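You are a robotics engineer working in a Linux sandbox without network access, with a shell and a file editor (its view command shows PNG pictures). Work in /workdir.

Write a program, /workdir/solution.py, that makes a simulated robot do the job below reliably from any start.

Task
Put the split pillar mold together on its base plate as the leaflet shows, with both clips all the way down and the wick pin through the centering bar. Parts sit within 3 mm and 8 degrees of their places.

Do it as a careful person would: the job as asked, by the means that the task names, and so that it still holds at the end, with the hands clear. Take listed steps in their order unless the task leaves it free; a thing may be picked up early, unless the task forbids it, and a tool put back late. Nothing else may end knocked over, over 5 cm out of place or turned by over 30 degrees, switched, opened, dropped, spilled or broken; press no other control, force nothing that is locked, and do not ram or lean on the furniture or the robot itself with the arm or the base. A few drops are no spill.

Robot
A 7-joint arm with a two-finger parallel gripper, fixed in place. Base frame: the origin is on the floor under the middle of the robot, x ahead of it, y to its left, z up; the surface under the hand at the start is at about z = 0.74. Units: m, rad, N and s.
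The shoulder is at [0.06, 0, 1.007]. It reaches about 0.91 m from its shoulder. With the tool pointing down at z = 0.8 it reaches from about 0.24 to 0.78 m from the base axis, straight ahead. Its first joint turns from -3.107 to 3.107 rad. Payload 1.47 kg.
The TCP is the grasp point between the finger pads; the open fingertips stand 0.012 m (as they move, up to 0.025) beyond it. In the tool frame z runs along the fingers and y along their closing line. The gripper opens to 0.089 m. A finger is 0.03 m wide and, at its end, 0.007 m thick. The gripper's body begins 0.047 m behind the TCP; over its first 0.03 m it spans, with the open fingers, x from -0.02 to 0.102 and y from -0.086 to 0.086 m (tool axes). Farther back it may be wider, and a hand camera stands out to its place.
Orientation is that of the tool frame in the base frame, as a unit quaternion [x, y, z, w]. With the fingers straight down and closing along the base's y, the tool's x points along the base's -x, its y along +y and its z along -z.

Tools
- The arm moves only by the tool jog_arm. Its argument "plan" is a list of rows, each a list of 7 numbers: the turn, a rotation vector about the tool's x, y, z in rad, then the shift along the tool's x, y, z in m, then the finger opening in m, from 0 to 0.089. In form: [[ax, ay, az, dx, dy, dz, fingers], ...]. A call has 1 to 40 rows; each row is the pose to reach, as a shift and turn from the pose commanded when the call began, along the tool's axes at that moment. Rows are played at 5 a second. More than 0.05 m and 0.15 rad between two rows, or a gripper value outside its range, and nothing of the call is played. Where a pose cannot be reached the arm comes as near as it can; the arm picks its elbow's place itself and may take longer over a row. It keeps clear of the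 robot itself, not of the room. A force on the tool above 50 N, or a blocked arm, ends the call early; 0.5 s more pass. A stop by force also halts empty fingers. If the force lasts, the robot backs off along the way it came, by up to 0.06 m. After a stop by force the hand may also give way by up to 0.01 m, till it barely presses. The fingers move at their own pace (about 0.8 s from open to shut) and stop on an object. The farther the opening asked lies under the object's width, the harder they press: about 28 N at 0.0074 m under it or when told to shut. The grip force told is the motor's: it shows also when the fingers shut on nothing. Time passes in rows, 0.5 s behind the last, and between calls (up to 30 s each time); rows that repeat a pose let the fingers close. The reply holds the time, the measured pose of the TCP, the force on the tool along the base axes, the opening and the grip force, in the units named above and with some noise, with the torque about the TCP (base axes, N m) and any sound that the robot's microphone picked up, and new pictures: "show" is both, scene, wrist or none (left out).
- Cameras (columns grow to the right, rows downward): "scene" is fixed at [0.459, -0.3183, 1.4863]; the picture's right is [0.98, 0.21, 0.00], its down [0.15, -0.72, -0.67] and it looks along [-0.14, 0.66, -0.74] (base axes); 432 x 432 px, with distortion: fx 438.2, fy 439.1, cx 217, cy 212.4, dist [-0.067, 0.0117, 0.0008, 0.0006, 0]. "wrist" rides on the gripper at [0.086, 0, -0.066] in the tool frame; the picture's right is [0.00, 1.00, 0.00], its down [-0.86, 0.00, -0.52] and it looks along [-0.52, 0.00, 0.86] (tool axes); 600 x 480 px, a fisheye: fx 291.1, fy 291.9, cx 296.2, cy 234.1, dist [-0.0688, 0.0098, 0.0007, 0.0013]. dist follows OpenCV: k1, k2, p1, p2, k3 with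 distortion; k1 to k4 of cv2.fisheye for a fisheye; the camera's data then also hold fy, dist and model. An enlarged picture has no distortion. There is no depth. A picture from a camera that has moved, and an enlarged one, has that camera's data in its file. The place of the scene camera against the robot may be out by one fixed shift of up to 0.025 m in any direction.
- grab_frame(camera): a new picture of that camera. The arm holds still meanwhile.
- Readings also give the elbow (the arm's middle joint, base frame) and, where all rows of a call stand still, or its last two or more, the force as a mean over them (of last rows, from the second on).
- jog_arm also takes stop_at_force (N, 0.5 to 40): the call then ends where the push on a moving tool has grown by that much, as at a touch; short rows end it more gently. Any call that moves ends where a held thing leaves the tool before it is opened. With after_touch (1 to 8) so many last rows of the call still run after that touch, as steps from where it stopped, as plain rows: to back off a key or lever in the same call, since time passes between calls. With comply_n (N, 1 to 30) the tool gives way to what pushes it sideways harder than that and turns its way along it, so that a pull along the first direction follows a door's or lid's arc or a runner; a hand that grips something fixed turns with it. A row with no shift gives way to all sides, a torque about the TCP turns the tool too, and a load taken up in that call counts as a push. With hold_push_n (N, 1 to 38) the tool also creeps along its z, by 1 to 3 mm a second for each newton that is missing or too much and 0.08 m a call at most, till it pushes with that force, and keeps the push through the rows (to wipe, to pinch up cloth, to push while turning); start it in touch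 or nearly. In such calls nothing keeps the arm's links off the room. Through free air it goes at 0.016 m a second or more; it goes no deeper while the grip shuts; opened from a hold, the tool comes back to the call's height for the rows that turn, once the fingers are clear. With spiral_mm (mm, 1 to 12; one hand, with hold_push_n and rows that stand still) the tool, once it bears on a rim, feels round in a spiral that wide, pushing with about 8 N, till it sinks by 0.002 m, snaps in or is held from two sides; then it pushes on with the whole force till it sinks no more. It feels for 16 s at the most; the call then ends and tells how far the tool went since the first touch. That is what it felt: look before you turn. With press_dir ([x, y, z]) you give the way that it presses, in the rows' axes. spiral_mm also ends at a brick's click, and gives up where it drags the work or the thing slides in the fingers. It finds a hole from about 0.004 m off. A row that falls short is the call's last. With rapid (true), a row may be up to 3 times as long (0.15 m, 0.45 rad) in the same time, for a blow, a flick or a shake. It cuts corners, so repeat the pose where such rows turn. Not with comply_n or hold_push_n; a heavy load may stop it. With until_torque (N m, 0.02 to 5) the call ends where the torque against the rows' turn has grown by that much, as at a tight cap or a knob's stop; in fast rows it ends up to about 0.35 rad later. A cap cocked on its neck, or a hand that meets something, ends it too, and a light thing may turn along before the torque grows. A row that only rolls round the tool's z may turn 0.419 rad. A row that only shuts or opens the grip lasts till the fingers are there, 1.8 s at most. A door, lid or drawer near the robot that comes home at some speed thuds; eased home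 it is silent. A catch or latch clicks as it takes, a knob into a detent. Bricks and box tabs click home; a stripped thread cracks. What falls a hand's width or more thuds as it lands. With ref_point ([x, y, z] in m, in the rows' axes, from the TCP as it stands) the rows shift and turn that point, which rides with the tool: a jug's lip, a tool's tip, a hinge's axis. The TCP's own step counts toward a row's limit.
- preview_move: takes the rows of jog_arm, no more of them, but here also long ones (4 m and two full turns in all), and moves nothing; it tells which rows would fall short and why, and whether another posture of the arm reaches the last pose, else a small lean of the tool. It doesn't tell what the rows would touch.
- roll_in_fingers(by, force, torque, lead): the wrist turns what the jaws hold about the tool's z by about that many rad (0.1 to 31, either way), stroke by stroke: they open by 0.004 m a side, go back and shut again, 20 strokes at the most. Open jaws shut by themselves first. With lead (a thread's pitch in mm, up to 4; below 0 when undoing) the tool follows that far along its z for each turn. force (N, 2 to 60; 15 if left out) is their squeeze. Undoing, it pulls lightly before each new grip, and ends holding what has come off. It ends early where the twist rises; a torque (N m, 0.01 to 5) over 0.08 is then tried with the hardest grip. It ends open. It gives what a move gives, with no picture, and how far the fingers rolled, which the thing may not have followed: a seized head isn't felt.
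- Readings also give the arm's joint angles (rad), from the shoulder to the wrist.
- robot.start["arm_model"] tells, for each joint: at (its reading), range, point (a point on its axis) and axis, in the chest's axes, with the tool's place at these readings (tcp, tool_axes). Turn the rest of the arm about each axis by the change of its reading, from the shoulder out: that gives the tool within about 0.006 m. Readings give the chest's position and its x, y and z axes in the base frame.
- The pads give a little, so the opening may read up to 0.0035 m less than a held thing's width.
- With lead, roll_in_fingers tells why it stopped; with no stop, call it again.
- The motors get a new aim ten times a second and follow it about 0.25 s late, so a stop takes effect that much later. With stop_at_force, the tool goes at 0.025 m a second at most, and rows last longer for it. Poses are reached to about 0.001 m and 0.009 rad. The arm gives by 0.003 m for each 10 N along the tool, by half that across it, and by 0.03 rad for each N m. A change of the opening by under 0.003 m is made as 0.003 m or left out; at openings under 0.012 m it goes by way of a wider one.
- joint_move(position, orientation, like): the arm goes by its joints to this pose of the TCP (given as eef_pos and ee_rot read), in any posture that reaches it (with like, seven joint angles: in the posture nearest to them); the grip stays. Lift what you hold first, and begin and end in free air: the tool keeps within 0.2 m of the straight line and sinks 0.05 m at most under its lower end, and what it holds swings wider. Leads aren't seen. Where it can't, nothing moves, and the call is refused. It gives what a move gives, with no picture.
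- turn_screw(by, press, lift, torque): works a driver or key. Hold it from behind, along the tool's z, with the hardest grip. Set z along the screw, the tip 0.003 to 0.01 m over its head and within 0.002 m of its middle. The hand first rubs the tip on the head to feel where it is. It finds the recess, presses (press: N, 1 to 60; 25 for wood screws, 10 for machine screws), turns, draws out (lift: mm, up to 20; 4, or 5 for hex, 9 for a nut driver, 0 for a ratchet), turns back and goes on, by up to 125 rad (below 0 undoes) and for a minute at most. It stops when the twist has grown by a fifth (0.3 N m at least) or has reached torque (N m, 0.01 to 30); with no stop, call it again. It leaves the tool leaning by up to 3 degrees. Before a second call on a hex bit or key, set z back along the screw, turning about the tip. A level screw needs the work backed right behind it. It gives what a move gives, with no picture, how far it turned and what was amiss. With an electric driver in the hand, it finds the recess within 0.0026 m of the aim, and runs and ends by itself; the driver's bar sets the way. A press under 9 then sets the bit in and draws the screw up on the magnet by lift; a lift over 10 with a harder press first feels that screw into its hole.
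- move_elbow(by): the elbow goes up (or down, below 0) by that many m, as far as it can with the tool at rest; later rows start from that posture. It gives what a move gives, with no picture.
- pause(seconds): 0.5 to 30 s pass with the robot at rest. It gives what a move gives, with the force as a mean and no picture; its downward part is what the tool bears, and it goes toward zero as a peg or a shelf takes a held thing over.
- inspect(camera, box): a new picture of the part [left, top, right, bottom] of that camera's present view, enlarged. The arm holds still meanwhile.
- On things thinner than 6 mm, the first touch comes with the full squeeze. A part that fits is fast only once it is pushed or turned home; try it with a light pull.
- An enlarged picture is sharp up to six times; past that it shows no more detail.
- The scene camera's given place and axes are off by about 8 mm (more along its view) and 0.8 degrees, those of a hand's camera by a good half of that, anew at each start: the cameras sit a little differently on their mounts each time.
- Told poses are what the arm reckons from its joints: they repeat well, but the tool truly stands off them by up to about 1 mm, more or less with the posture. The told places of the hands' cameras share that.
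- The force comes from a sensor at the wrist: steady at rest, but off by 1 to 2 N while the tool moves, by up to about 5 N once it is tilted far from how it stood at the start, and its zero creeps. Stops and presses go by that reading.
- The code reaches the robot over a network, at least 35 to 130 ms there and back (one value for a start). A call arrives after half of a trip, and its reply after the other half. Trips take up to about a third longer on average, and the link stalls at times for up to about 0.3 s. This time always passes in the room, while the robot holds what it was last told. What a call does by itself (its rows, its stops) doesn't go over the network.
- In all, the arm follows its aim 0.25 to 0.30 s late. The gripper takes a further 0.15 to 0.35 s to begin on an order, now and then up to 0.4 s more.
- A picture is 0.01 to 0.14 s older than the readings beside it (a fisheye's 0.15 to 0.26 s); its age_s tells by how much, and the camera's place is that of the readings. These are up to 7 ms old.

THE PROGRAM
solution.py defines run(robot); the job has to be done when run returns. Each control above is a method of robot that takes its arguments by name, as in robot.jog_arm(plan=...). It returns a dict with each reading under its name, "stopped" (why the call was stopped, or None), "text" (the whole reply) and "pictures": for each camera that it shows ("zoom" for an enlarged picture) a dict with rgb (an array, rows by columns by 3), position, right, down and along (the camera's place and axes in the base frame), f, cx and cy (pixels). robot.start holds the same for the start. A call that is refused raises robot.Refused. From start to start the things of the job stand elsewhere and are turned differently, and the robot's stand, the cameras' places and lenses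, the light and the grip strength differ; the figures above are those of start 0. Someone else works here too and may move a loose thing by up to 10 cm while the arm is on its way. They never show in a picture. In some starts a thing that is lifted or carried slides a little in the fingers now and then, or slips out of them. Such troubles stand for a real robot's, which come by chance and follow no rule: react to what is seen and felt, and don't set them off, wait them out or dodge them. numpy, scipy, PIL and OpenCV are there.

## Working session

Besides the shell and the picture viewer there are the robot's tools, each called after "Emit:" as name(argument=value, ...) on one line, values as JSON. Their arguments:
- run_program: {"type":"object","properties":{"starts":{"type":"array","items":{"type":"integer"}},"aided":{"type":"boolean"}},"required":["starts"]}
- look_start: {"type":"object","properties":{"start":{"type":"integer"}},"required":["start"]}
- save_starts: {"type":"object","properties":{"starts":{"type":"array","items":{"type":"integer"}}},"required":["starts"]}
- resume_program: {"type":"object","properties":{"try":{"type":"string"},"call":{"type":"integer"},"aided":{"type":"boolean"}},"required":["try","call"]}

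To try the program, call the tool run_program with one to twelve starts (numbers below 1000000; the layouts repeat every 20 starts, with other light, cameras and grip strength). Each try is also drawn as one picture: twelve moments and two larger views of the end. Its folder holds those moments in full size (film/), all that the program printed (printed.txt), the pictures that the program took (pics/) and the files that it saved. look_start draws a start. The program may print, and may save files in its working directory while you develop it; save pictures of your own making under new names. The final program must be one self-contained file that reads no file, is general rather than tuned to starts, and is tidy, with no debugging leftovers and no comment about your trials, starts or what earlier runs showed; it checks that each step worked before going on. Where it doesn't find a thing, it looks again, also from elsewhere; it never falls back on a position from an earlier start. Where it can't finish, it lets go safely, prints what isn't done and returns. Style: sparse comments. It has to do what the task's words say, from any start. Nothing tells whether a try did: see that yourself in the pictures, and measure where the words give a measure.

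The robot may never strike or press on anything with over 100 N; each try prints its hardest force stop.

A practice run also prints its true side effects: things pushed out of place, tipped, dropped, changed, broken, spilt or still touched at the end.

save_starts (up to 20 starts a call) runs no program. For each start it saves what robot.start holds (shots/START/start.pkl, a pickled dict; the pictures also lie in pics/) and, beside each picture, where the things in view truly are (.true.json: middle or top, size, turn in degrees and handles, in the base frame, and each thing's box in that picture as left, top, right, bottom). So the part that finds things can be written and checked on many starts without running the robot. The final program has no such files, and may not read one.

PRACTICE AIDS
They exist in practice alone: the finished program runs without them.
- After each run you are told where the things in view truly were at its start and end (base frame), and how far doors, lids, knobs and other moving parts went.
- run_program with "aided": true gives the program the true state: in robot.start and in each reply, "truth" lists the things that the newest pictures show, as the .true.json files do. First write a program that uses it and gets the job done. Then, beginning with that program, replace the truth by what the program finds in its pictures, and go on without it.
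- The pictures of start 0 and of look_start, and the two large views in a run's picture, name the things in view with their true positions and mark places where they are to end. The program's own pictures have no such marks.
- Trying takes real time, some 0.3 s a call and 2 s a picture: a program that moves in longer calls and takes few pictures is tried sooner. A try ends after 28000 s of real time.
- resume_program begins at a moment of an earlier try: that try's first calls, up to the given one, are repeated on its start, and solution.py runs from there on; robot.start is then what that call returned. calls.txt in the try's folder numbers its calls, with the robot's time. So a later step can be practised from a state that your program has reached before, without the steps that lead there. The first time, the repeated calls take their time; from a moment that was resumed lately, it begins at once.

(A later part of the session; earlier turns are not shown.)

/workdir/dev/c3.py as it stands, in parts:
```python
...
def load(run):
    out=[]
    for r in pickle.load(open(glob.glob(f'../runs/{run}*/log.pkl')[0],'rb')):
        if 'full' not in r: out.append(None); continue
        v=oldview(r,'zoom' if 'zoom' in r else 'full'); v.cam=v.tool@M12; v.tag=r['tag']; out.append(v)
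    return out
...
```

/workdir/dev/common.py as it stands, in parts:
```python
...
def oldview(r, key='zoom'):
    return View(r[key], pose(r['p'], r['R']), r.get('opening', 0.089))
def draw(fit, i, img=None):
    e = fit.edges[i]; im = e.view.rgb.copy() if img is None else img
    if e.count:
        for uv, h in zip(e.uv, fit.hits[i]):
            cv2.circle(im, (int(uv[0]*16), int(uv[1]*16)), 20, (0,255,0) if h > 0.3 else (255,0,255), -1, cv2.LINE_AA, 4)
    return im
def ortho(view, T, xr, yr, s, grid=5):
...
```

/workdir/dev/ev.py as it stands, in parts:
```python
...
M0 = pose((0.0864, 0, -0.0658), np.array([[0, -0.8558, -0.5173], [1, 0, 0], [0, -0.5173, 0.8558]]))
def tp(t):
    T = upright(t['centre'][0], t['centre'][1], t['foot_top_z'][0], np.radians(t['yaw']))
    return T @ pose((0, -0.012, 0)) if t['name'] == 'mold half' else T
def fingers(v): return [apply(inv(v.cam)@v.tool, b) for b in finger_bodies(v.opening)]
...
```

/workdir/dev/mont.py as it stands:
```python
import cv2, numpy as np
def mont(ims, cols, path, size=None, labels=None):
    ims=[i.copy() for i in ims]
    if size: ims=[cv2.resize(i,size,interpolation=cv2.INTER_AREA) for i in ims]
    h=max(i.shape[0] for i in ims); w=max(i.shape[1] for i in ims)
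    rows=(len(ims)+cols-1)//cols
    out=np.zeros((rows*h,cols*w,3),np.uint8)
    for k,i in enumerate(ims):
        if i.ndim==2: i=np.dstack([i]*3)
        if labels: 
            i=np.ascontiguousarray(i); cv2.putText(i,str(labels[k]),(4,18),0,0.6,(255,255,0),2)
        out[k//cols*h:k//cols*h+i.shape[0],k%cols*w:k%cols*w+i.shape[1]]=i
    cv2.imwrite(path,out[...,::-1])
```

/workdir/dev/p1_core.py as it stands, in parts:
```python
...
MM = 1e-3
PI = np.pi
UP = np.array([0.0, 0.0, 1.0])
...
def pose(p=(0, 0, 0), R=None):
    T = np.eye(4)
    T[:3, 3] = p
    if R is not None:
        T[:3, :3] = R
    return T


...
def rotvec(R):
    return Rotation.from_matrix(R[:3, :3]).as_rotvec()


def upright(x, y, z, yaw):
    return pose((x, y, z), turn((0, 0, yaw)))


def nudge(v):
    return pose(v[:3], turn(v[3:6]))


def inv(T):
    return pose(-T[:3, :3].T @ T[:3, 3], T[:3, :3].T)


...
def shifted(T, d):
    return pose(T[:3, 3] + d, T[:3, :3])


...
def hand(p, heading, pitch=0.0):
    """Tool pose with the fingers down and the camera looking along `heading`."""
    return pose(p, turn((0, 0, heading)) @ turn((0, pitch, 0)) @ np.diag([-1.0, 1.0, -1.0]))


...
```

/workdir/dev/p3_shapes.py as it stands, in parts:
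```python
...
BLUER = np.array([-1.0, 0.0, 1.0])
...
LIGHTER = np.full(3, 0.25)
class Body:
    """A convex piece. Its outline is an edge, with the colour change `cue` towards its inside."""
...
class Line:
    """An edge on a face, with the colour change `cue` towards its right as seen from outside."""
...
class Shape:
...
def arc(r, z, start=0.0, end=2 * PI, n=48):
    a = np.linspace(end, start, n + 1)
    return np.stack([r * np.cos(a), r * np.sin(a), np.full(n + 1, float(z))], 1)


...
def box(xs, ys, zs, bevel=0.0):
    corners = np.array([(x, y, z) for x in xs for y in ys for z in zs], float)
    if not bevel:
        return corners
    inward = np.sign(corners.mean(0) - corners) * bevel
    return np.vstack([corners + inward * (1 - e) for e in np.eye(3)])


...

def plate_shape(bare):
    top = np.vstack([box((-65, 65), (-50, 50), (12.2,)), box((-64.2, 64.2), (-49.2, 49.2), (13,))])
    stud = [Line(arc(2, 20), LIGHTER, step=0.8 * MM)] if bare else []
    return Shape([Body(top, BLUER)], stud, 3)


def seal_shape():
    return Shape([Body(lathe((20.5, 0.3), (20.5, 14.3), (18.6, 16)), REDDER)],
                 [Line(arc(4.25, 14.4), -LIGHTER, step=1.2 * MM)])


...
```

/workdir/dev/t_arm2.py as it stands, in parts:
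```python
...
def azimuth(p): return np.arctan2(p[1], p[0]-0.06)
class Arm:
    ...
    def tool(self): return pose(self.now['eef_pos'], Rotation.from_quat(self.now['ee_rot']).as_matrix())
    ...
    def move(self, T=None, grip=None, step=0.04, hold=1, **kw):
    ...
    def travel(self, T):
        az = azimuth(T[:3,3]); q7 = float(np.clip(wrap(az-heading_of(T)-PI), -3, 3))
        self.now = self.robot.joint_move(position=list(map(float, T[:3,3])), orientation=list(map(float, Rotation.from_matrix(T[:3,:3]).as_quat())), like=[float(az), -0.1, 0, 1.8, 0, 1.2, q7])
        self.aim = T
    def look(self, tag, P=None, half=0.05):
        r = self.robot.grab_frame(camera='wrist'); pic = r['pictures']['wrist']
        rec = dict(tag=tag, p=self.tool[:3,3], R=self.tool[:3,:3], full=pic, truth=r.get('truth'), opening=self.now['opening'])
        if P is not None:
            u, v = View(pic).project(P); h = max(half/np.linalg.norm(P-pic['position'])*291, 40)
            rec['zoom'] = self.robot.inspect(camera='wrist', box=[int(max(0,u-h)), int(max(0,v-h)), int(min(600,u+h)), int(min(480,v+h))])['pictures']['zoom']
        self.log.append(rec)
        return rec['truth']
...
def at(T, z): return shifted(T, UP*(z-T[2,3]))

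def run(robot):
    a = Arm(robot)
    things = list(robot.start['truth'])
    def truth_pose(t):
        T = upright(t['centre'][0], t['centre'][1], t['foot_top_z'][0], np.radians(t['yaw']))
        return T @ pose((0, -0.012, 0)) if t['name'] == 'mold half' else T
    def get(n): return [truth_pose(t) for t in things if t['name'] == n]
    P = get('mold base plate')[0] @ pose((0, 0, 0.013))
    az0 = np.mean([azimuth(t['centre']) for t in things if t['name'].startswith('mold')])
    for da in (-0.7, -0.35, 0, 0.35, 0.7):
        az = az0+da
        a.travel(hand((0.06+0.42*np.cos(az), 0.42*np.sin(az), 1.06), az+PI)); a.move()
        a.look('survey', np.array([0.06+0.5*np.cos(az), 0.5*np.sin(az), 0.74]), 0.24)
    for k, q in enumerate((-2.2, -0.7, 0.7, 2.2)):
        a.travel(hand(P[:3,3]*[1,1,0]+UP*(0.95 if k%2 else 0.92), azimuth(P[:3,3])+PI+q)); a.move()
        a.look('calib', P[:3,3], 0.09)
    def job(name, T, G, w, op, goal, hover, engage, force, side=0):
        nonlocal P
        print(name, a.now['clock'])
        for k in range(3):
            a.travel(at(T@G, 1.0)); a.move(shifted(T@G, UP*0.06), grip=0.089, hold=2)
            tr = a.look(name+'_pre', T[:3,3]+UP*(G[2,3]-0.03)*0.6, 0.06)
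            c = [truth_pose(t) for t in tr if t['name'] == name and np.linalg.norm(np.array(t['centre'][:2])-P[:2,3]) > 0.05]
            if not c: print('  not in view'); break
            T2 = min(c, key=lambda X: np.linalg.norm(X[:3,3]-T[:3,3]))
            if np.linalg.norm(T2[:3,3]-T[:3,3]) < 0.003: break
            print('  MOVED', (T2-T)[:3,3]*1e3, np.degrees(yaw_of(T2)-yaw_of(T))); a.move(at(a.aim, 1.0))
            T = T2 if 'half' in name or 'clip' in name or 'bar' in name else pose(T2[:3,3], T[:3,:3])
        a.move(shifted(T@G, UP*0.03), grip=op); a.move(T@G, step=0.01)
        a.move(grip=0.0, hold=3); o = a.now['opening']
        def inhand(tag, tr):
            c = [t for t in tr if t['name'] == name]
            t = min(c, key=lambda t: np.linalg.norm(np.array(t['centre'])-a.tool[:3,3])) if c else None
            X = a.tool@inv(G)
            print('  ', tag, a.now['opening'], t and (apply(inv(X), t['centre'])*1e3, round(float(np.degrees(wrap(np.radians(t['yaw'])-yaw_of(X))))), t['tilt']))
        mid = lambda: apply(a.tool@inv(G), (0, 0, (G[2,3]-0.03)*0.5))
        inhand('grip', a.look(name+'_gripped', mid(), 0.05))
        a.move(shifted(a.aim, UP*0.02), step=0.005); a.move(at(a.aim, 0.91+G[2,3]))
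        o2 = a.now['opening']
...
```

```bash
cd /workdir; ls runs/004_start12 runs/005_start12 runs/006_start12 runs/007_start12; cd dev; cat c3.py | head -60; python3 - <<'E'
from common import *
for run in ('004_start12','005_start12','006_start12','007_start12'):
    for f in glob.glob(f'../runs/{run}/*.pkl'):
        L=pickle.load(open(f,'rb'))
        print(f, len(L), [(r.get('tag'), np.round(r['p'],2).tolist()) for r in L][:40])
E
```

```text
runs/004_start12:
calls.txt
film
film.png
log.pkl
pics
printed.txt
solution.py

runs/005_start12:
calls.txt
film
film.png
log.pkl
pics
printed.txt
solution.py

runs/006_start12:
calls.txt
film
film.png
log.pkl
pics
printed.txt
solution.py

runs/007_start12:
calls.txt
film
film.png
log.pkl
pics
printed.txt
solution.py
from common import *
M12 = pose((86.553e-3,0.038e-3,-65.829e-3), Rotation.from_matrix(np.array([[1.852,-855.638,-517.572],[999.998,1.652,0.848],[0.129,-517.573,855.639]])*1e-3).as_matrix())@nudge(np.array([-1.678,1.371,3.65,-3.476,6.455,-0.838])*1e-3)
def load(run):
    out=[]
    for r in pickle.load(open(glob.glob(f'../runs/{run}*/log.pkl')[0],'rb')):
        if 'full' not in r: out.append(None); continue
        v=oldview(r,'zoom' if 'zoom' in r else 'full'); v.cam=v.tool@M12; v.tag=r['tag']; out.append(v)
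    return out
A=load('004'); B=load('005'); C=load('006')
rad=np.radians
if __name__=='__main__':
    ims=[ortho(A[24],upright(0.475,0.137,0.798,rad(80)),(-12,12),(-12,12),20,2),
     ortho(A[6],upright(0.398,0.127,0.756,0),(-24,24),(-24,24),10),
     ortho(A[30],upright(0.579,0.335,0.768,0),(-30,30),(-30,30),8),
     ortho(C[15],upright(0.412,-0.076,0.758,rad(-20.7)),(-34,34),(-34,34),7),
     ortho(A[12],upright(0.553,0.158,0.84,rad(-73)),(-40,40),(-20,20),12)[:,:480],
     ortho(A[12],upright(0.553,0.158,0.84,rad(-73)),(-40,40),(-20,20),12)[:,480:],
     ortho(A[32],upright(0.599,-0.023,0.757,rad(-53)),(-44,44),(-20,20),10.9)[:,:480],
     ortho(A[32],upright(0.599,-0.023,0.757,rad(-53)),(-44,44),(-20,20),10.9)[:,480:]]
    mont(ims,4,'../view/a.png')
../runs/004_start12/log.pkl 36 [('mold base plate_0', [0.45, -0.08, 0.92]), ('mold base plate_1', [0.39, -0.03, 0.92]), ('mold base plate_2', [0.37, -0.11, 0.92]), ('mold base plate_3', [0.28, -0.06, 0.92]), ('mold seal_0', [0.28, -0.06, 0.92]), ('mold seal_1', [0.28, -0.06, 0.92]), ('mold seal_2', [0.38, 0.07, 0.92]), ('mold seal_3', [0.28, 0.07, 0.92]), ('wick pin_0', [0.58, -0.2, 0.97]), ('wick pin_1', [0.59, -0.21, 0.95]), ('wick pin_2', [0.58, -0.24, 0.93]), ('wick pin_3', [0.52, -0.2, 0.93]), ('mold half_0', [0.59, 0.17, 0.92]), ('mold half_1', [0.54, 0.17, 0.92]), ('mold half_2', [0.54, 0.13, 0.92]), ('mold half_3', [0.45, 0.13, 0.92]), ('mold half_0', [0.56, -0.21, 0.97]), ('mold half_1', [0.52, -0.19, 0.93]), ('mold half_2', [0.5, -0.23, 0.92]), ('mold half_3', [0.43, -0.17, 0.92]), ('mold clip_0', [0.56, -0.13, 0.92]), ('mold clip_1', [0.51, -0.08, 0.92]), ('mold clip_2', [0.49, -0.14, 0.92]), ('mold clip_3', [0.39, -0.09, 0.92]), ('mold clip_0', [0.51, 0.15, 0.92]), ('mold clip_1', [0.45, 0.16, 0.92]), ('mold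 clip_2', [0.46, 0.1, 0.92]), ('mold clip_3', [0.34, 0.1, 0.92]), ('pouring collar_0', [0.56, 0.31, 0.98]), ('pouring collar_1', [0.55, 0.33, 0.95]), ('pouring collar_2', [0.57, 0.28, 0.92]), ('pouring collar_3', [0.44, 0.25, 0.92]), ('centering bar_0', [0.62, -0.01, 0.97]), ('centering bar_1', [0.58, 0.02, 0.94]), ('centering bar_2', [0.56, -0.07, 0.92]), ('centering bar_3', [0.43, -0.02, 0.92])]
../runs/005_start12/log.pkl 40 [('mold seal_pre', [0.4, 0.13, 0.77]), ('mold seal_held', [0.4, 0.13, 1.0]), ('mold seal_1', [0.31, 0.38, 1.13]), ('mold seal_2', [0.31, 0.38, 1.13]), ('mold seal_3', [0.32, 0.37, 1.12]), ('mold seal_4', [0.32, 0.37, 1.12]), ('mold seal_5', [0.32, 0.37, 1.11]), ('wick pin_pre', [0.6, -0.23, 0.88]), ('wick pin_held', [0.6, -0.23, 1.0]), ('wick pin_0', [0.32, 0.36, 1.16]), ('wick pin_1', [0.32, 0.36, 1.16]), ('wick pin_3', [0.34, 0.34, 1.13]), ('wick pin_4', [0.34, 0.34, 1.13]), ('wick pin_5', [0.34, 0.34, 1.1]), ('mold half_pre', [0.55, 0.16, 0.85]), ('mold half_held', [0.55, 0.16, 1.0]), ('mold half_0', [0.32, 0.36, 1.16]), ('mold half_1', [0.33, 0.36, 1.16]), ('mold half_3', [0.34, 0.34, 1.13]), ('mold half_4', [0.34, 0.34, 1.13]), ('mold half_5', [0.34, 0.34, 1.09]), ('mold clip_pre', [0.53, -0.12, 0.81]), ('mold clip_held', [0.52, -0.12, 1.0]), ('mold clip_0', [0.32, 0.37, 1.14]), ('mold clip_1', [0.32, 0.37, 1.14]), ('mold clip_3', [0.33, 0.36, 1.12]), ('mold clip_4', [0.33, 0.35, 1.12]), ('mold clip_5', [0.33, 0.35, 1.1]), ('pouring collar_pre', [0.58, 0.33, 0.78]), ('pouring collar_held', [0.58, 0.34, 1.0]), ('pouring collar_0', [0.31, 0.38, 1.13]), ('pouring collar_3', [0.32, 0.37, 1.12]), ('pouring collar_4', [0.32, 0.37, 1.12]), ('pouring collar_5', [0.32, 0.37, 1.11]), ('centering bar_pre', [0.6, -0.02, 0.77]), ('centering bar_held', [0.6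, -0.02, 1.0]), ('centering bar_0', [0.32, 0.37, 1.13]), ('centering bar_3', [0.32, 0.36, 1.12]), ('centering bar_4', [0.32, 0.37, 1.12]), ('centering bar_5', [0.32, 0.36, 1.1])]
../runs/006_start12/log.pkl 19 [('plate_0.93_0', [0.41, -0.08, 0.93]), ('plate_0.93_1', [0.41, -0.08, 0.93]), ('plate_0.93_2', [0.41, -0.08, 0.93]), ('plate_0.93_3', [0.41, -0.08, 0.93]), ('plate_0.93_4', [0.41, -0.08, 0.93]), ('plate_0.93_5', [0.41, -0.08, 0.93]), ('plate_0.93_6', [0.41, -0.08, 0.93]), ('plate_0.86_0', [0.41, -0.08, 0.86]), ('plate_0.86_1', [0.41, -0.08, 0.86]), ('plate_0.86_2', [0.41, -0.08, 0.86]), ('plate_0.86_3', [0.41, -0.08, 0.86]), ('plate_0.86_4', [0.41, -0.08, 0.86]), ('plate_0.86_5', [0.41, -0.08, 0.86]), ('plate_0.86_6', [0.41, -0.08, 0.86]), ('ring_0', [0.4, -0.11, 0.86]), ('ring_1', [0.42, -0.04, 0.86]), ('ring_2', [0.47, -0.09, 0.86]), ('ring_3', [0.43, -0.02, 0.86]), ('ring_4', [0.4, -0.13, 0.86])]
../runs/007_start12/log.pkl 40 [('mold seal_pre', [0.4, 0.13, 0.83]), ('mold seal_gripped', [0.4, 0.13, 0.77]), ('mold seal_hover', [0.41, -0.08, 0.81]), ('mold seal_held', [0.41, -0.08, 0.81]), ('mold seal_after', [0.41, -0.08, 0.84]), ('wick pin_pre', [0.6, -0.23, 0.94]), ('wick pin_gripped', [0.6, -0.23, 0.88]), ('wick pin_hover', [0.41, -0.08, 0.91]), ('wick pin_held', [0.41, -0.08, 0.91]), ('wick pin_after', [0.41, -0.08, 0.94]), ('mold half_pre', [0.55, 0.16, 0.91]), ('mold half_gripped', [0.55, 0.16, 0.85]), ('mold half_hover', [0.42, -0.06, 0.89]), ('mold half_held', [0.42, -0.06, 0.89]), ('mold half_after', [0.42, -0.06, 0.92]), ('mold half_pre', [0.53, -0.21, 0.91]), ('mold half_gripped', [0.53, -0.21, 0.85]), ('mold half_hover', [0.41, -0.09, 0.97]), ('mold half_held', [0.41, -0.09, 0.97]), ('mold half_after', [0.41, -0.09, 0.92]), ('mold clip_pre', [0.53, -0.12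, 0.86]), ('mold clip_gripped', [0.53, -0.13, 0.81]), ('mold clip_hover', [0.45, -0.09, 0.92]), ('mold clip_held', [0.45, -0.09, 0.92]), ('mold clip_after', [0.45, -0.09, 0.89]), ('mold clip_pre', [0.48, 0.15, 0.86]), ('mold clip_gripped', [0.48, 0.15, 0.81]), ('mold clip_hover', [0.37, -0.06, 0.92]), ('mold clip_held', [0.37, -0.06, 0.92]), ('mold clip_after', [0.37, -0.06, 0.89]), ('pouring collar_pre', [0.58, 0.33, 0.84]), ('pouring collar_gripped', [0.58, 0.33, 0.78]), ('pouring collar_hover', [0.41, -0.08, 0.91]), ('pouring collar_held', [0.41, -0.08, 0.91]), ('pouring collar_after', [0.41, -0.08, 0.94]), ('centering bar_pre', [0.6, -0.02, 0.83]), ('centering bar_gripped', [0.6, -0.02, 0.77]), ('centering bar_hover', [0.41, -0.08, 0.94]), ('centering bar_held', [0.41, -0.08, 0.94]), ('centering bar_after', [0.41, -0.08, 0.95])]
```

View /workdir/view/a.png

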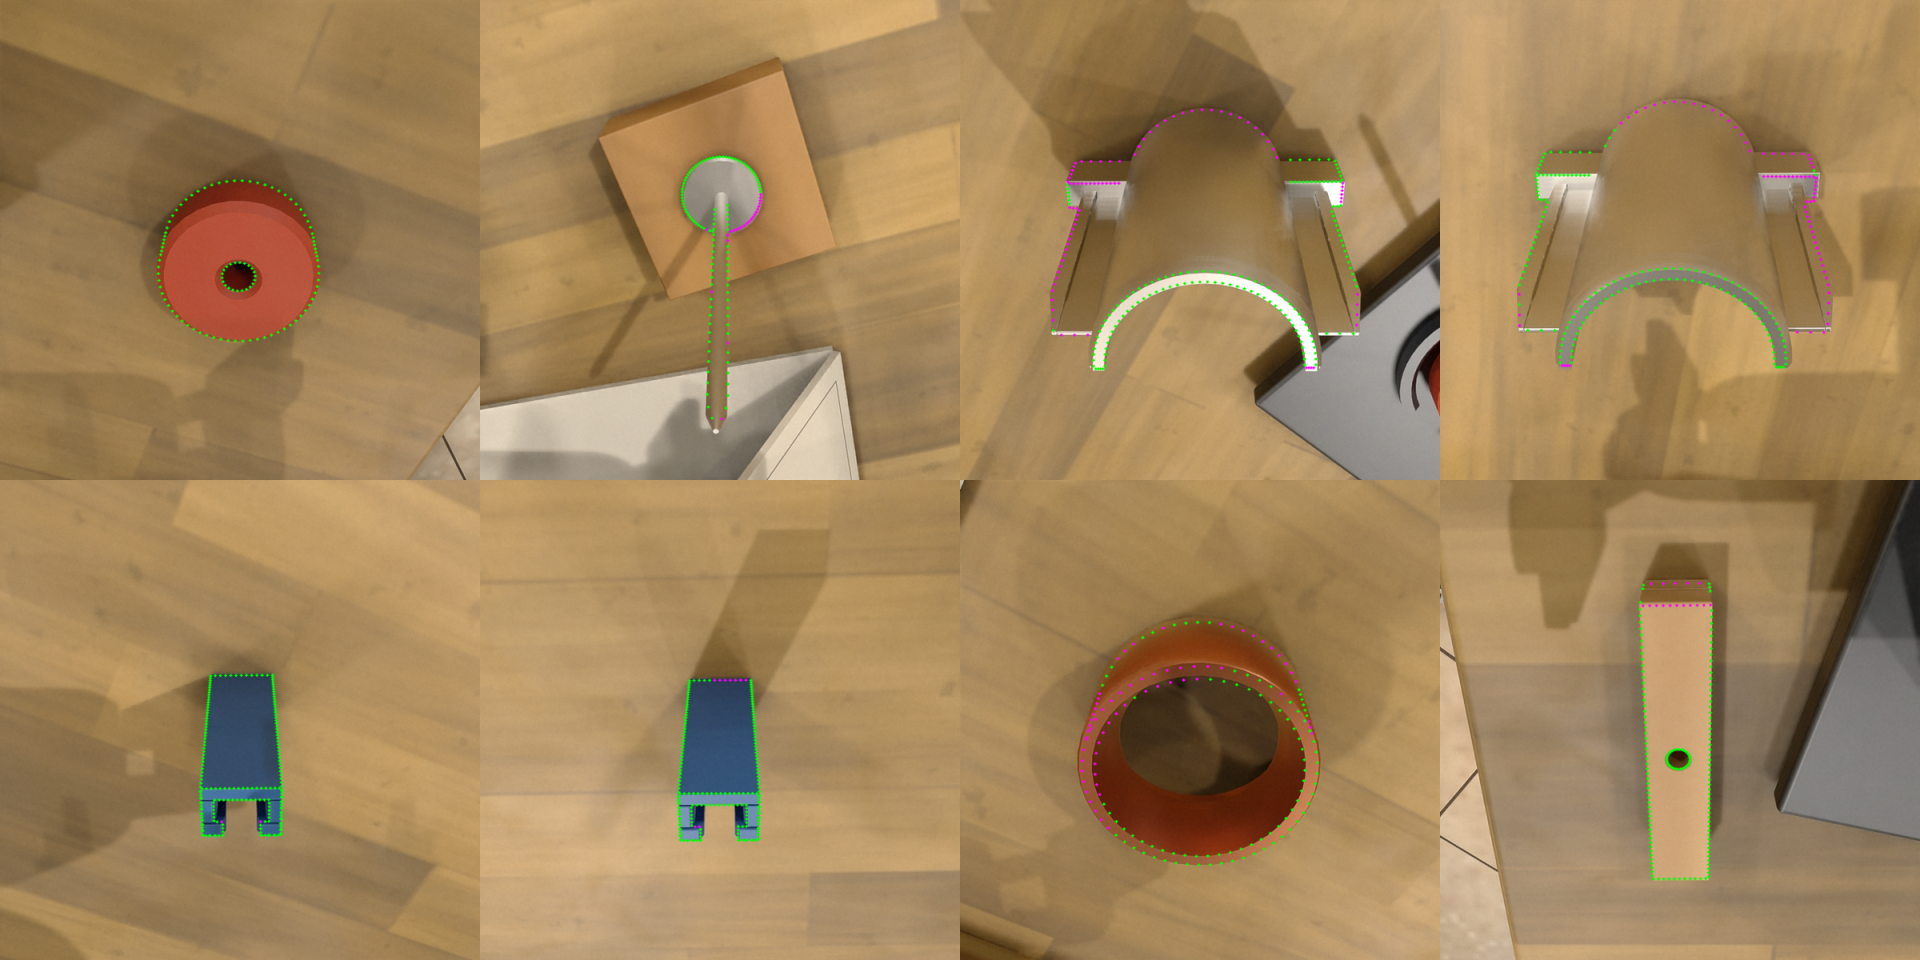

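```bash
cd /workdir/dev; python3 - <<'E'
src=open('t_arm2.py').read()
head=src[:src.index('def run(robot):')]
body='''
def run(robot):
    a = Arm(robot)
    things = list(robot.start['truth'])
    def truth_pose(t):
        T = upright(t['centre'][0], t['centre'][1], t['foot_top_z'][0], np.radians(t['yaw']))
        return T
    def get(n): return [truth_pose(t) for t in things if t['name'] == n]
    P = get('mold base plate')[0][:3, 3]+UP*0.013
    az = azimuth(P)
    def shot(tag, T, C, half):
        try:
            a.travel(T); a.move(); a.look(tag, C, half)
        except robot.Refused as e: print('refused', tag)
    a.move(at(a.aim, 1.05))
    for q in (-2.4, -1.2, 0, 1.2, 2.4):
        for z, pitch in ((0.93, 0.0), (0.98, 0.3), (0.93, -0.45)):
            H = hand((0, 0, 0), az+PI+q, pitch)
            shot('calib', shifted(H, P-H[:3, 2]*(z-P[2])/np.cos(pitch)), P, 0.09)
        shot('calib', hand(P+UP*0.17, az+PI+q), P, 0.09)
        a.move(at(a.aim, 0.83)); a.look('calib', P, 0.09); a.move(at(a.aim, 0.93))
    for t in things:
        if t['name'] in ('mold seal', 'wick pin', 'mold half', 'mold clip', 'pouring collar', 'centering bar'):
            C = np.array(t['centre'])
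            for q in (-2.3, -0.8, 0.8, 2.3):
                shot(t['name']+'_view', hand((C[0], C[1], 0.93 if 'pin' not in t['name'] else 0.94), azimuth(C)+PI+q), C, 0.06)
                z = t['foot_top_z'][1]+0.065
                if z < 0.92:
                    a.move(at(a.aim, z)); a.look(t['name']+'_view', C, 0.055); a.move(at(a.aim, 0.93))
    pickle.dump(a.log, open('log.pkl', 'wb'))
'''
open('t_cal.py','w').write(head+body)
E
cat p1_core.py t_cal.py > ../solution.py
```

```text
(no output)
```

Emit:
run_program(starts=[5,12], aided=true)

```text
start 5: the program crashed; ended at 263 s after 307 calls; force stops 0; side effects: none; picture: runs/009_start5/film.png
truly, at the start (base frame, m): mold base plate middle [0.429, -0.024, 0.75], turned -14.0 degrees; mold seal middle [0.358, 0.114, 0.748], turned -131.0 degrees; wick pin middle [0.648, -0.159, 0.82], turned -86.0 degrees; mold half middle [0.452, 0.099, 0.79], turned -62.0 degrees; mold half middle [0.618, -0.306, 0.79], turned 99.0 degrees; mold clip middle [0.445, -0.254, 0.769], turned -66.0 degrees; mold clip middle [0.452, 0.252, 0.769], turned 89.0 degrees; pouring collar middle [0.569, 0.291, 0.754], turned 10.0 degrees; centering bar middle [0.328, -0.037, 0.748], turned 90.0 degrees; fall candle middle [0.427, 0.54, 0.824], turned -86.0 degrees; pillar mold leaflet middle [0.731, 0.123, 0.873], turned -94.0 degrees; fall candle middle [0.435, 0.682, 0.824], turned -83.0 degrees
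truly, at the end (base frame, m): mold base plate middle [0.429, -0.024, 0.75], turned -14.0 degrees; mold seal middle [0.358, 0.114, 0.748], turned -131.0 degrees; wick pin middle [0.648, -0.159, 0.82], turned -86.0 degrees; mold half middle [0.452, 0.099, 0.79], turned -62.0 degrees; mold half middle [0.618, -0.306, 0.79], turned 99.0 degrees; mold clip middle [0.445, -0.254, 0.769], turned -66.0 degrees; mold clip middle [0.452, 0.252, 0.769], turned 89.0 degrees; pouring collar middle [0.524, 0.316, 0.754], turned 9.0 degrees; centering bar middle [0.328, -0.037, 0.748], turned 90.0 degrees; pillar mold leaflet middle [0.731, 0.123, 0.873], turned -94.0 degrees; fall candle middle [0.427, 0.54, 0.824], turned -86.0 degrees; fall candle middle [0.843, 0.54, 0.824], turned 95.0 degrees; fall candle middle [0.435, 0.682, 0.824], turned -83.0 degrees
refused calib
refused mold seal_view
refused centering bar_view
Traceback (most recent call last):
  File "solution.py", line 184, in run
    a.move(at(a.aim, z)); a.look(t['name']+'_view', C, 0.055); a.move(at(a.aim, 0.93))
                          ~~~~~~^^^^^^^^^^^^^^^^^^^^^^^^^^^^^
  File "solution.py", line 148, in look
    rec['zoom'] = self.robot.inspect(camera='wrist', box=[int(max(0,u-h)), int(max(0,v-h)), int(min(600,u+h)), int(min(480,v+h))])['pictures']['zoom']
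                  ~~~~~~~~~~~~~~~~~~^^^^^^^^^^^^^^^^^^^^^^^^^^^^^^^^^^^^^^^^^^^^^^^^^^^^^^^^^^^^^^^^^^^^^^^^^^^^^^^^^^^^^^^^^^^^^^
Refused: -9 is not a number from 0 to 600

start 12: the program ran to its end; ended at 294 s after 341 calls; force stops 0; side effects: none; picture: runs/009_start12/film.png
truly, at the start (base frame, m): mold base plate middle [0.412, -0.076, 0.75], turned -21.0 degrees; mold seal middle [0.398, 0.127, 0.748], turned -65.0 degrees; wick pin middle [0.6, -0.229, 0.82], turned -86.0 degrees; mold half middle [0.553, 0.158, 0.79], turned -73.0 degrees; mold half middle [0.527, -0.214, 0.79], turned 85.0 degrees; mold clip middle [0.525, -0.117, 0.769], turned -67.0 degrees; mold clip middle [0.475, 0.137, 0.769], turned 80.0 degrees; pouring collar middle [0.579, 0.335, 0.754], turned 173.0 degrees; centering bar middle [0.599, -0.023, 0.748], turned -53.0 degrees; wick pin holder middle [0.6, -0.229, 0.751], turned -86.0 degrees
truly, at the end (base frame, m): mold base plate middle [0.412, -0.076, 0.75], turned -21.0 degrees; mold seal middle [0.398, 0.127, 0.748], turned -65.0 degrees; wick pin middle [0.6, -0.229, 0.82], turned -86.0 degrees; mold half middle [0.553, 0.158, 0.79], turned -73.0 degrees; mold half middle [0.527, -0.214, 0.79], turned 85.0 degrees; mold clip middle [0.525, -0.117, 0.769], turned -67.0 degrees; mold clip middle [0.475, 0.137, 0.769], turned 80.0 degrees; pouring collar middle [0.579, 0.335, 0.754], turned 173.0 degrees; centering bar middle [0.599, -0.023, 0.748], turned -53.0 degrees; wick pin holder middle [0.6, -0.229, 0.751], turned -86.0 degrees; pillar mold leaflet middle [0.824, 0.12, 0.873], turned -90.0 degrees; sample candle pair middle [0.82, -0.22, 0.834], turned 90.0 degrees
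```

```bash
cd /workdir/dev; cat > b1.py <<'E'
from ev import *
L = pickle.load(open('../runs/009_start12/log.pkl','rb'))
for r in L: r['v'] = oldview(r)
C = [r['v'] for r in L if r['tag']=='calib']
P0 = tp([t for r in L if r['tag'] == 'calib' for t in r['truth'] if 'plate' in t['name']][0])
def calib(C, shape, freez=False, show=True):
    def sights(x):
        T = shifted(P0@upright(0,0,0,x[2]), (x[0], x[1], x[9]))
        return [(v, shape, inv(v.tool@M0@nudge(x[3:9]))@T, ()) for v in C]
    f = Fit(sights, [0.01, 0.01, 0.05]+[0.005]*3+[0.01]*3+[0.005 if freez else 1e-6], 12*MM, fine=0.3*MM)
    if show: print(len(C), f.x*1e3, '%.2f' % f.score, f.doubt*1e3)
    return f
if __name__=='__main__':
    sh = plate_shape(True)
    f = calib(C, sh); f = calib(C, sh, True)
    calib(C[0::5], sh); calib(C[0::5]+C[4::5], sh);calib(C[0::5]+C[4::5], sh, True); calib(C[1::5]+C[2::5], sh); calib(C[1::5]+C[2::5], sh, True)
    M = M0@nudge(f.x[3:9]); P = shifted(P0@upright(0,0,0,f.x[2]), (f.x[0], f.x[1], f.x[9]))
    for v in C:
        g = Fit(lambda x: [(v, sh, inv(v.tool@M)@shifted(P@upright(0,0,0,x[2]), (x[0], x[1], x[3])), ())], [0.005,0.005,0.05,0.005], 3*MM)
        print(g.x*1e3, '%.2f'%g.score, v.tool[2,3].round(2), np.degrees(np.arccos(-v.tool[2,2])).round())
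    mont([draw(f,i) for i in range(0,8)], 4, '../view/a.png', (480,480))
E
python3 b1.py
```

```text
25 [-0.559  0.244 -3.547 -0.457  1.854  2.366 -3.515  0.39   4.667 -0.   ] 0.67 [0.018 0.016 2.684 0.24  0.088 0.055 0.312 1.417 2.273 0.001]
25 [-0.576  0.245  1.118 -0.824  1.375  2.979 -4.114  2.828  0.397 -0.558] 0.68 [0.018 0.016 2.679 0.238 0.104 0.084 0.315 1.406 2.263 0.073]
5 [-0.44   0.169 -0.489 -0.638  2.003  2.248 -3.107  1.352  1.896  0.   ] 0.79 [0.034 0.031 9.54  0.952 0.604 0.113 2.25  5.212 8.235 0.001]
10 [-0.471  0.217  2.456 -0.89   0.73   2.966 -6.945  3.115 -0.767  0.   ] 0.71 [0.027 0.025 9.495 0.788 0.117 0.065 0.501 4.878 8.131 0.001]
10 [-0.461  0.214  2.288 -0.879  2.873 -0.487 -6.706  3.043 -0.647  4.035] 0.71 [0.028 0.025 9.502 0.788 1.705 2.776 0.508 4.881 8.137 3.242]
10 [-0.587  0.233 -3.451  0.299  4.721  2.586  5.401 -1.57   3.538  0.   ] 0.73 [0.027 0.024 2.822 0.365 0.22  0.099 0.719 1.709 2.353 0.001]
10 [-0.586  0.233 -3.447  0.297  4.769  2.578  5.532 -1.564  3.54   0.016] 0.73 [0.027 0.024 2.821 0.365 0.377 0.11  1.097 1.709 2.353 0.1  ]
[ 0.005  0.047 -0.363 -0.249] 0.81 0.93 0.0
[ 0.053  0.105 -0.829 -1.114] 0.80 0.98 17.0
[-0.468 -0.412 -1.45   0.439] 0.77 0.93 26.0
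[-0.273  0.164 -1.031 -0.178] 0.81 0.92 0.0
[-0.177  0.167 -1.145  0.994] 0.79 0.83 0.0
[ 0.099  0.144 -0.478 -0.349] 0.80 0.93 0.0
[ 0.015 -0.234  0.153 -1.068] 0.80 0.98 17.0
[-0.111 -0.449 -0.649  0.568] 0.72 0.93 26.0
[-0.31   0.025  0.605 -0.099] 0.80 0.92 0.0
[-0.04   0.029  0.145  0.886] 0.77 0.83 0.0
[ 0.044 -0.225  0.496 -0.248] 0.78 0.93 0.0
[ 0.146 -0.037 -1.174 -1.004] 0.80 0.98 17.0
[ 0.416  0.248 -1.357 -0.866] 0.62 0.93 26.0
[ 0.276  0.139  0.612 -0.222] 0.77 0.92 0.0
[0.295 0.054 0.828 0.541] 0.71 0.83 0.0
[ 0.23  -0.188  1.339 -0.255] 0.78 0.93 0.0
[ 0.071  0.055  0.396 -1.093] 0.81 0.98 17.0
[-0.243  0.251 -2.099  0.006] 0.66 0.93 26.0
[-0.14   0.02   0.133 -0.008] 0.78 0.92 0.0
[ 0.219  0.115 -0.082  1.009] 0.74 0.83 0.0
[ 0.278 -0.127  0.639 -0.261] 0.79 0.93 0.0
[-0.192 -0.017  1.926 -1.185] 0.81 0.98 17.0
[-0.546  0.369  1.045  0.805] 0.76 0.93 26.0
[-0.059 -0.025  0.679 -0.132] 0.79 0.92 0.0
[ 0.191 -0.189  1.51   1.125] 0.78 0.83 0.0
```

```bash
cd /workdir/dev; cat > b2.py <<'E'
from b1 import *
for r in L[:6]:
    v=r['v']; fv=oldview(r,'full'); print(v.f, v.c, rotvec(inv(v.told)@fv.told)*1e3, (inv(v.tool@M0)@v.told)[:3,3]*1e3, rotvec(inv(v.tool@M0)@v.told)*1e3)
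sh = plate_shape(True)
S=lambda a,b,c: np.diag([1+a,1+b,1+c,1])
for fs, fk in ((1,0),(0,1),(1,1)):
    def sights(x):
        T = shifted(P0@upright(0,0,0,x[2]), (x[0], x[1], x[9]))@S(x[10],x[11],0)
        return [(v, sh, S(x[12],x[12],0)@inv(v.tool@M0@nudge(x[3:9]))@T, ()) for v in C]
    f = Fit(sights, [0.01, 0.01, 0.05]+[0.005]*3+[0.01]*3+[0.005]+[0.02*fs+1e-6]*2+[0.02*fk+1e-6], 12*MM, fine=0.3*MM)
    print(f.x*1e3, '%.3f' % f.score, f.doubt*1e3)
ims=[]
M = M0@nudge(f.x[3:9]); P = shifted(P0@upright(0,0,0,f.x[2]), (f.x[0], f.x[1], 0))
for v in C[4::5][:4]:
    v.cam=v.tool@M
    ims.append(ortho(v, P@pose((0,0,0.013)), (55,71),(40,56),30,2))
    ims.append(ortho(v, P@pose((0,0,0.013)), (-71,-55),(-56,-40),30,2))
mont(ims, 4, '../view/a.png', (480,480))
E
python3 b2.py
```

```text
[708.5 708.5] [302.  479.2] [-0.059 -0.068 -0.051] [ 0.095  0.268 -0.099] [-0.034  0.899 -1.284]
[881.5 881.5] [300.7 582.6] [0. 0. 0.] [-0.133  0.463 -0.159] [ 0.339 -0.095 -2.475]
[764.3 764.3] [302.4 515.3] [-0.036 -0.027 -0.067] [-0.106 -0.069  0.069] [-0.565  1.731 -1.423]
[686.5 686.5] [303.8 473. ] [0.043 0.    0.   ] [-0.544  0.145  0.073] [-1.101  1.5   -1.932]
[414. 414.] [301.6 304. ] [0.106 0.154 0.077] [-0.266 -0.18   0.173] [-0.426  0.571 -2.84 ]
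[703.4 703.4] [300.5 479.8] [ 0.026 -0.     0.   ] [-0.594 -0.366 -0.3  ] [ 0.213  2.283 -1.233]
[ -0.559   0.225   1.927  -1.058   1.218   5.845  -2.395   3.819  -0.068  -0.582 -11.923 -11.399  -0.   ] 0.729 [0.017 0.015 2.801 0.238 0.096 0.168 0.35  1.448 2.385 0.071 0.72  0.742 0.001]
[ -0.573   0.235  -1.033  -0.76    0.092   6.578  -9.256   2.098   2.419  -0.397  -0.      0.    -16.66 ] 0.718 [0.017 0.016 2.733 0.237 0.11  0.236 0.393 1.429 2.314 0.075 0.001 0.001 1.103]
[-0.562  0.226  1.105 -0.997  0.968  6.149 -3.825  3.418  0.648 -0.539 -9.948 -9.319 -3.813] 0.730 [0.017 0.015 2.795 0.238 0.156 0.226 0.764 1.447 2.378 0.072 1.179 1.225 1.792]
```

View /workdir/view/a.png

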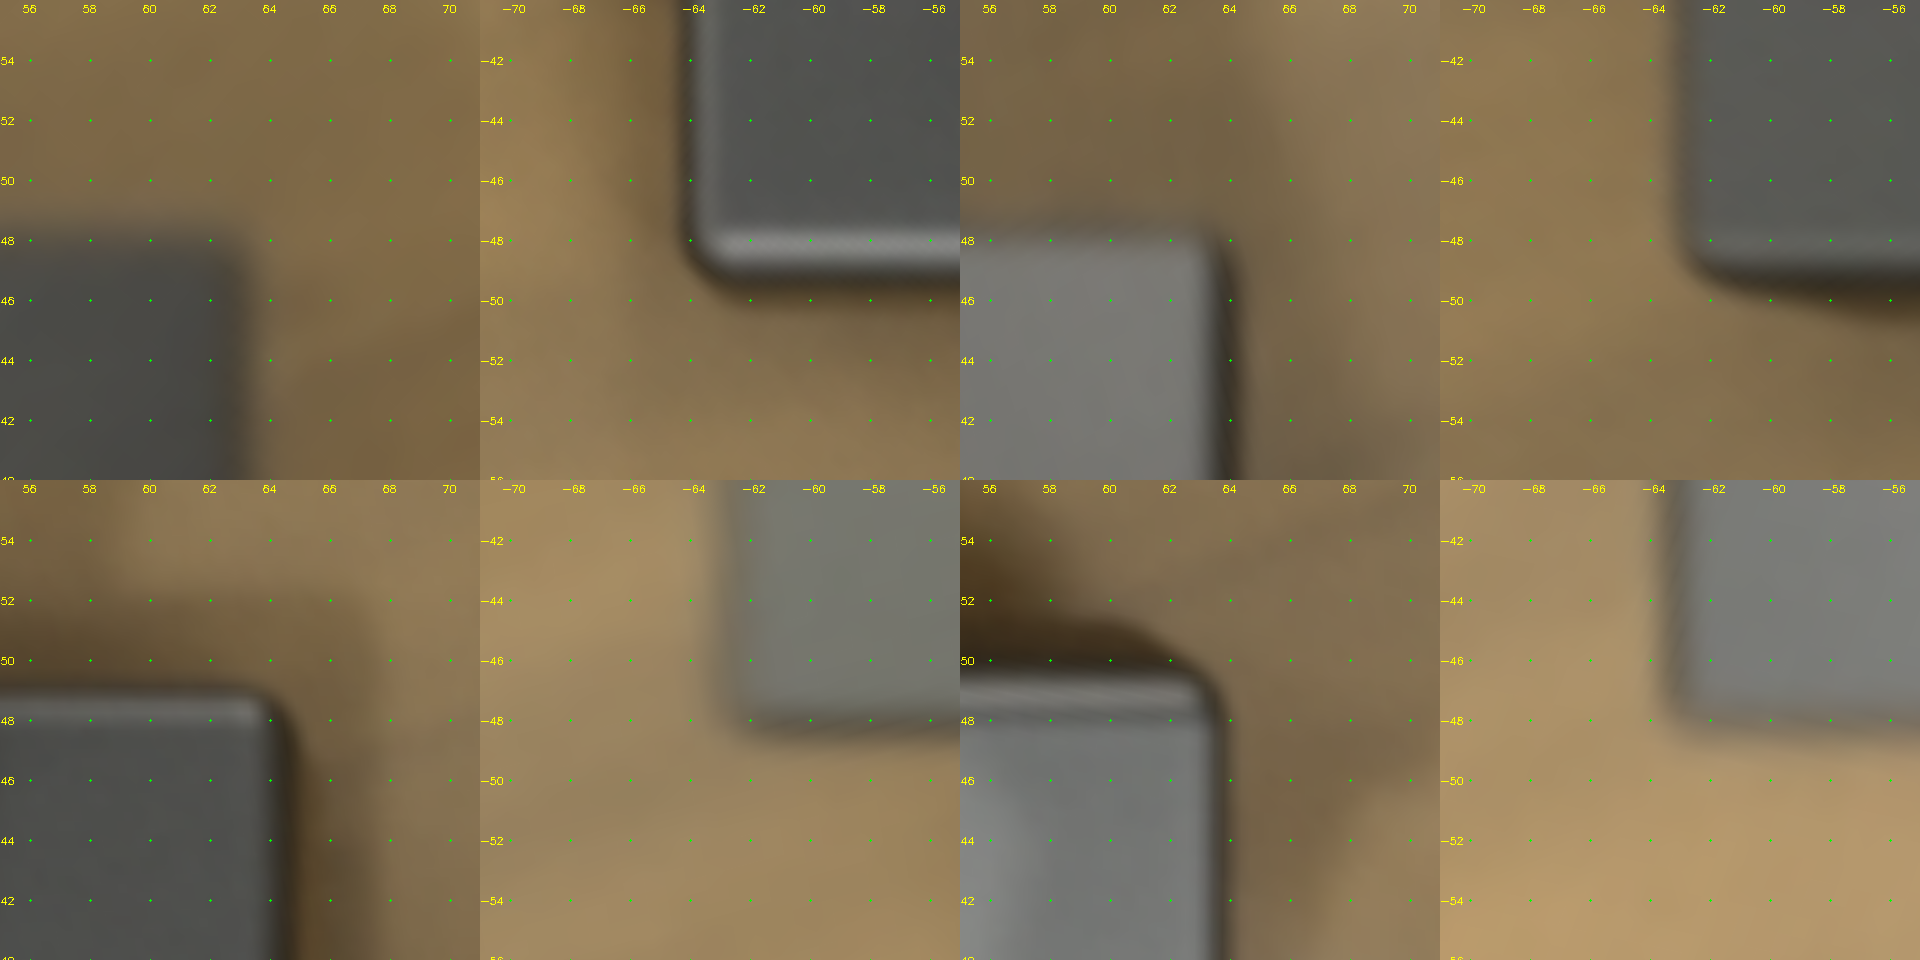

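```bash
cd /workdir/dev; cat > b2.py <<'E'
from b1 import *
S=lambda a,b,c: np.diag([1+a,1+b,1+c,1])
def psh(b, o=0, c=None):
    c = b if c is None else c
    top = np.vstack([box((-65+o, 65-o), (-50+o, 50-o), (13-c,)), box((-65+o+b, 65-o-b), (-50+o+b, 50-o-b), (13,))])
    return Shape([Body(top, BLUER, where=lambda P, way: (np.abs(P[:,0])<0.061)|(np.abs(P[:,1])<0.046))], [Line(arc(2, 20), LIGHTER, step=0.8 * MM)], 3)
for b,o,c in ((1.2,0,None),(1.5,0,None),(2,0,None),(1.0,0.5,None),(1.2,0.6,0.8), (1.5,0.4,1.0)):
    sh=psh(b,o,c)
    def sights(x):
        T = shifted(P0@upright(0,0,0,x[2]), (x[0], x[1], x[9]))@S(x[10],x[11],0)
        return [(v, sh, inv(v.tool@M0@nudge(x[3:9]))@T, ()) for v in C]
    f = Fit(sights, [0.01, 0.01, 0.05]+[0.005]*3+[0.01]*3+[0.005]+[0.02]*2, 12*MM, fine=0.3*MM)
    print(b,o,c,f.x*1e3, '%.3f' % f.score)
E
python3 b2.py
```

```text
1.2 0 None [ -0.557   0.227   2.575  -1.088   1.23    5.917  -2.28    4.079  -0.625  -0.233 -11.839 -11.44 ] 0.739
1.5 0 None [ -0.557   0.228   2.607  -1.084   1.231   5.961  -2.23    4.071  -0.649   0.019 -11.83  -11.493] 0.740
2 0 None [ -0.557   0.231   2.465  -1.062   1.22    6.02   -2.198   3.956  -0.517   0.444 -11.802 -11.559] 0.736
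1.0 0.5 None [-0.557  0.225  3.209 -1.143  1.217  5.906 -2.338  4.402 -1.165 -0.415 -4.245 -1.486] 0.739
1.2 0.6 0.8 [-0.561  0.226  2.873 -1.121  1.269  5.855 -2.228  4.253 -0.891 -0.54  -2.71   0.523] 0.735
1.5 0.4 1.0 [-0.561  0.226  3.155 -1.14   1.287  5.872 -2.155  4.385 -1.136 -0.352 -5.792 -3.541] 0.737
```

```bash
cd /workdir/dev; python3 - <<'E'
s=open('p3_shapes.py').read()
old=s[s.index('def plate_shape'):s.index('def seal_shape')]
new='''def plate_shape(bare):
    top = np.vstack([box((-64.25, 64.25), (-49.4, 49.4), (11.5,)), box((-62.75, 62.75), (-47.9, 47.9), (13,))])
    straight = lambda P, way: (np.abs(P[:, 0]) < 0.061) | (np.abs(P[:, 1]) < 0.046)
    stud = [Line(arc(2, 20), LIGHTER, step=0.8 * MM)] if bare else []
    return Shape([Body(top, BLUER, where=straight)], stud, 3)


'''
open('p3_shapes.py','w').write(s.replace(old,new))
E
cat > b3.py <<'E'
from b1 import *
S=lambda a,b,c: np.diag([1+a,1+b,1+c,1])
f = calib(C, plate_shape(True)); M = M0@nudge(f.x[3:9])
for r in L: r['v'].cam = r['v'].tool@M
groups=[]
for r in L:
    if not r['tag'].endswith('_view'): continue
    n=r['tag'][:-5]; v=r['v']
    t=min([t for t in r['truth'] if t['name']==n], key=lambda t: np.linalg.norm(np.array(t['centre'][:2])-v.tool[:2,3]))
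    if groups and groups[-1][0]==n and groups[-1][1]['centre']==t['centre']: groups[-1][2].append(v)
    else: groups.append((n,t,[v]))
if __name__=='__main__':
  ims=[]
  for n,t,V in groups:
    T0=tp(t)
    f=Fit(lambda x: [(v, SH[n], inv(v.cam)@shifted(T0@upright(0,0,0,x[2]), (x[0], x[1], 0)), fingers(v)) for v in V], [0.005, 0.005, 0.1], 4*MM)
    g=Fit(lambda x: [(v, SH[n], inv(v.cam)@shifted(T0@upright(0,0,0,x[2]), (x[0], x[1], x[3]))@S(*x[4:7]), fingers(v)) for v in V], [0.005, 0.005, 0.1,0.002,0.03,0.03,0.03], 4*MM)
    print(n, len(V), f.x*1e3, '%.2f'%f.score, '|', g.x*1e3, '%.2f'%g.score)
    T1=shifted(T0@upright(0,0,0,f.x[2]), (f.x[0], f.x[1], 0))
    for v in V:
        h=Fit(lambda x: [(v, SH[n], inv(v.cam)@shifted(T1@upright(0,0,0,x[2]), (x[0], x[1], 0)), fingers(v))], [0.005, 0.005, 0.1], 4*MM)
        print('      ', (v.tool[:2,:2].T@h.x[:2]*1e3).round(1), '%.1f'%np.degrees(h.x[2]), '%.2f'%h.score, end='')
    print()
    if n in sys.argv[1:]: ims+= [draw(f,i) for i in range(len(V))]
  if ims: mont(ims[:12], 4, '../view/a.png', (480,480))
E
python3 b3.py "mold half"
```

```text
25 [-0.557  0.229  4.462 -1.206  1.24   5.995 -2.168  4.909 -2.278 -0.   ] 0.74 [0.017 0.015 2.955 0.249 0.075 0.049 0.284 1.521 2.516 0.001]
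mold seal 8 [-0.371 -0.039 19.57 ] 0.73 | [ -0.341  -0.05   40.925   0.997 -13.44  -10.783 -81.239] 0.79
       [-0.3  0.2] -1.1 0.81       [-0.  -0.1] -1.0 0.76       [ 0.1 -0.1] 2.0 0.80       [0.1 0.1] 2.8 0.77       [-0.1 -0.2] -6.7 0.79       [0.1 0.1] 1.2 0.74       [-0.3 -0.1] -1.1 0.80       [ 0.1 -0.1] -1.9 0.78
wick pin 4 [ -0.228  -0.029 -32.754] 0.62 | [ -0.271   0.056 -18.085  -2.462  21.836  -3.417   9.886] 0.67
       [1.  0.2] 0.3 0.73       [ 0.7 -0.1] 0.3 0.64       [0.8 0.1] 0.5 0.68       [ 1. -0.] 0.4 0.69
mold half 8 [-0.66  -0.419  5.83 ] 0.52 | [ -0.545  -0.371   9.621  -1.027  -6.892 -10.506   3.121] 0.62
       [0.8 0.1] -0.7 0.56       [0.9 0.4] -1.0 0.55       [ 0.2 -0. ] 0.6 0.59       [-0.  -0.2] 0.6 0.59       [0.2 0.1] -0.3 0.61       [-0.   0.1] -0.4 0.60       [ 0.4 -0.2] 1.2 0.56       [0.5 0. ] 1.2 0.58
mold half 8 [ 0.676  0.275 15.717] 0.53 | [  0.566   0.3    13.126  -1.189  -7.112 -12.358   4.601] 0.64
       [0.  0.1] -0.9 0.59       [0.  0.1] -0.9 0.60       [ 0.8 -0.2] 0.5 0.54       [ 0.4 -0.1] 0.3 0.54       [0.6 0.3] -1.8 0.56       [0.5 0.4] -1.7 0.60       [ 0.1 -0. ] 0.5 0.60       [ 0. -0.] 0.4 0.60
mold clip 8 [ 0.017  0.856 33.126] 0.64 | [ -0.023   0.834  12.121  -0.426 -25.681 -21.576  -4.791] 0.75
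       [ 0.1 -0.1] -0.4 0.71       [ 0.6 -0.1] 0.1 0.68       [ 0.5 -0.1] -1.3 0.75       [ 0.2 -0. ] -1.6 0.75       [ 0.1 -0.3] 0.7 0.73       [ 0.5 -0. ] 0.9 0.72       [ 0.4 -0.2] -1.9 0.69       [0.5 0.1] -2.7 0.62
mold clip 8 [ -0.155   0.028 -25.055] 0.66 | [ -0.174   0.08    7.26   -0.083 -27.054 -24.422  -5.721] 0.74
       [ 0.1 -0. ] -0.2 0.69       [0.4 0.2] -1.0 0.68       [0.3 0. ] 0.3 0.76       [0.2 0.1] -0.3 0.72       [-0.   0.1] -0.8 0.68       [-0.2 -0. ] -1.8 0.66       [0.1 0.3] 0.3 0.73       [0.4 0. ] -0.7 0.69
pouring collar 8 [ -0.252  -0.027 -12.941] 0.55 | [ -0.225  -0.091 -17.058  -1.586  -6.79   -4.877  27.887] 0.65
       [0.2 0.1] -0.4 0.67       [0.7 0.1] 1.7 0.67       [-0.1 -0.2] 0.9 0.66       [0.8 0.1] 7.9 0.64       [0.1 0.1] 0.3 0.65       [0.5 0.2] 0.6 0.69       [0. 0.] -0.9 0.64       [0.7 0. ] -2.2 0.65
centering bar 8 [-0.86   0.736 -1.21 ] 0.64 | [-0.773  0.637 -1.166 -0.628 -8.3   -5.512  1.386] 0.72
       [-0.1 -0.1] -0.1 0.71       [0.4 0.1] -0.1 0.64       [-0.2  0.1] 0.1 0.80       [0.2 0. ] 0.1 0.72       [0.1 0.1] -0.1 0.73       [0.6 0.3] 0.0 0.68       [-0.1 -0. ] -0.0 0.77       [ 0.2 -0.1] -0.0 0.69
```

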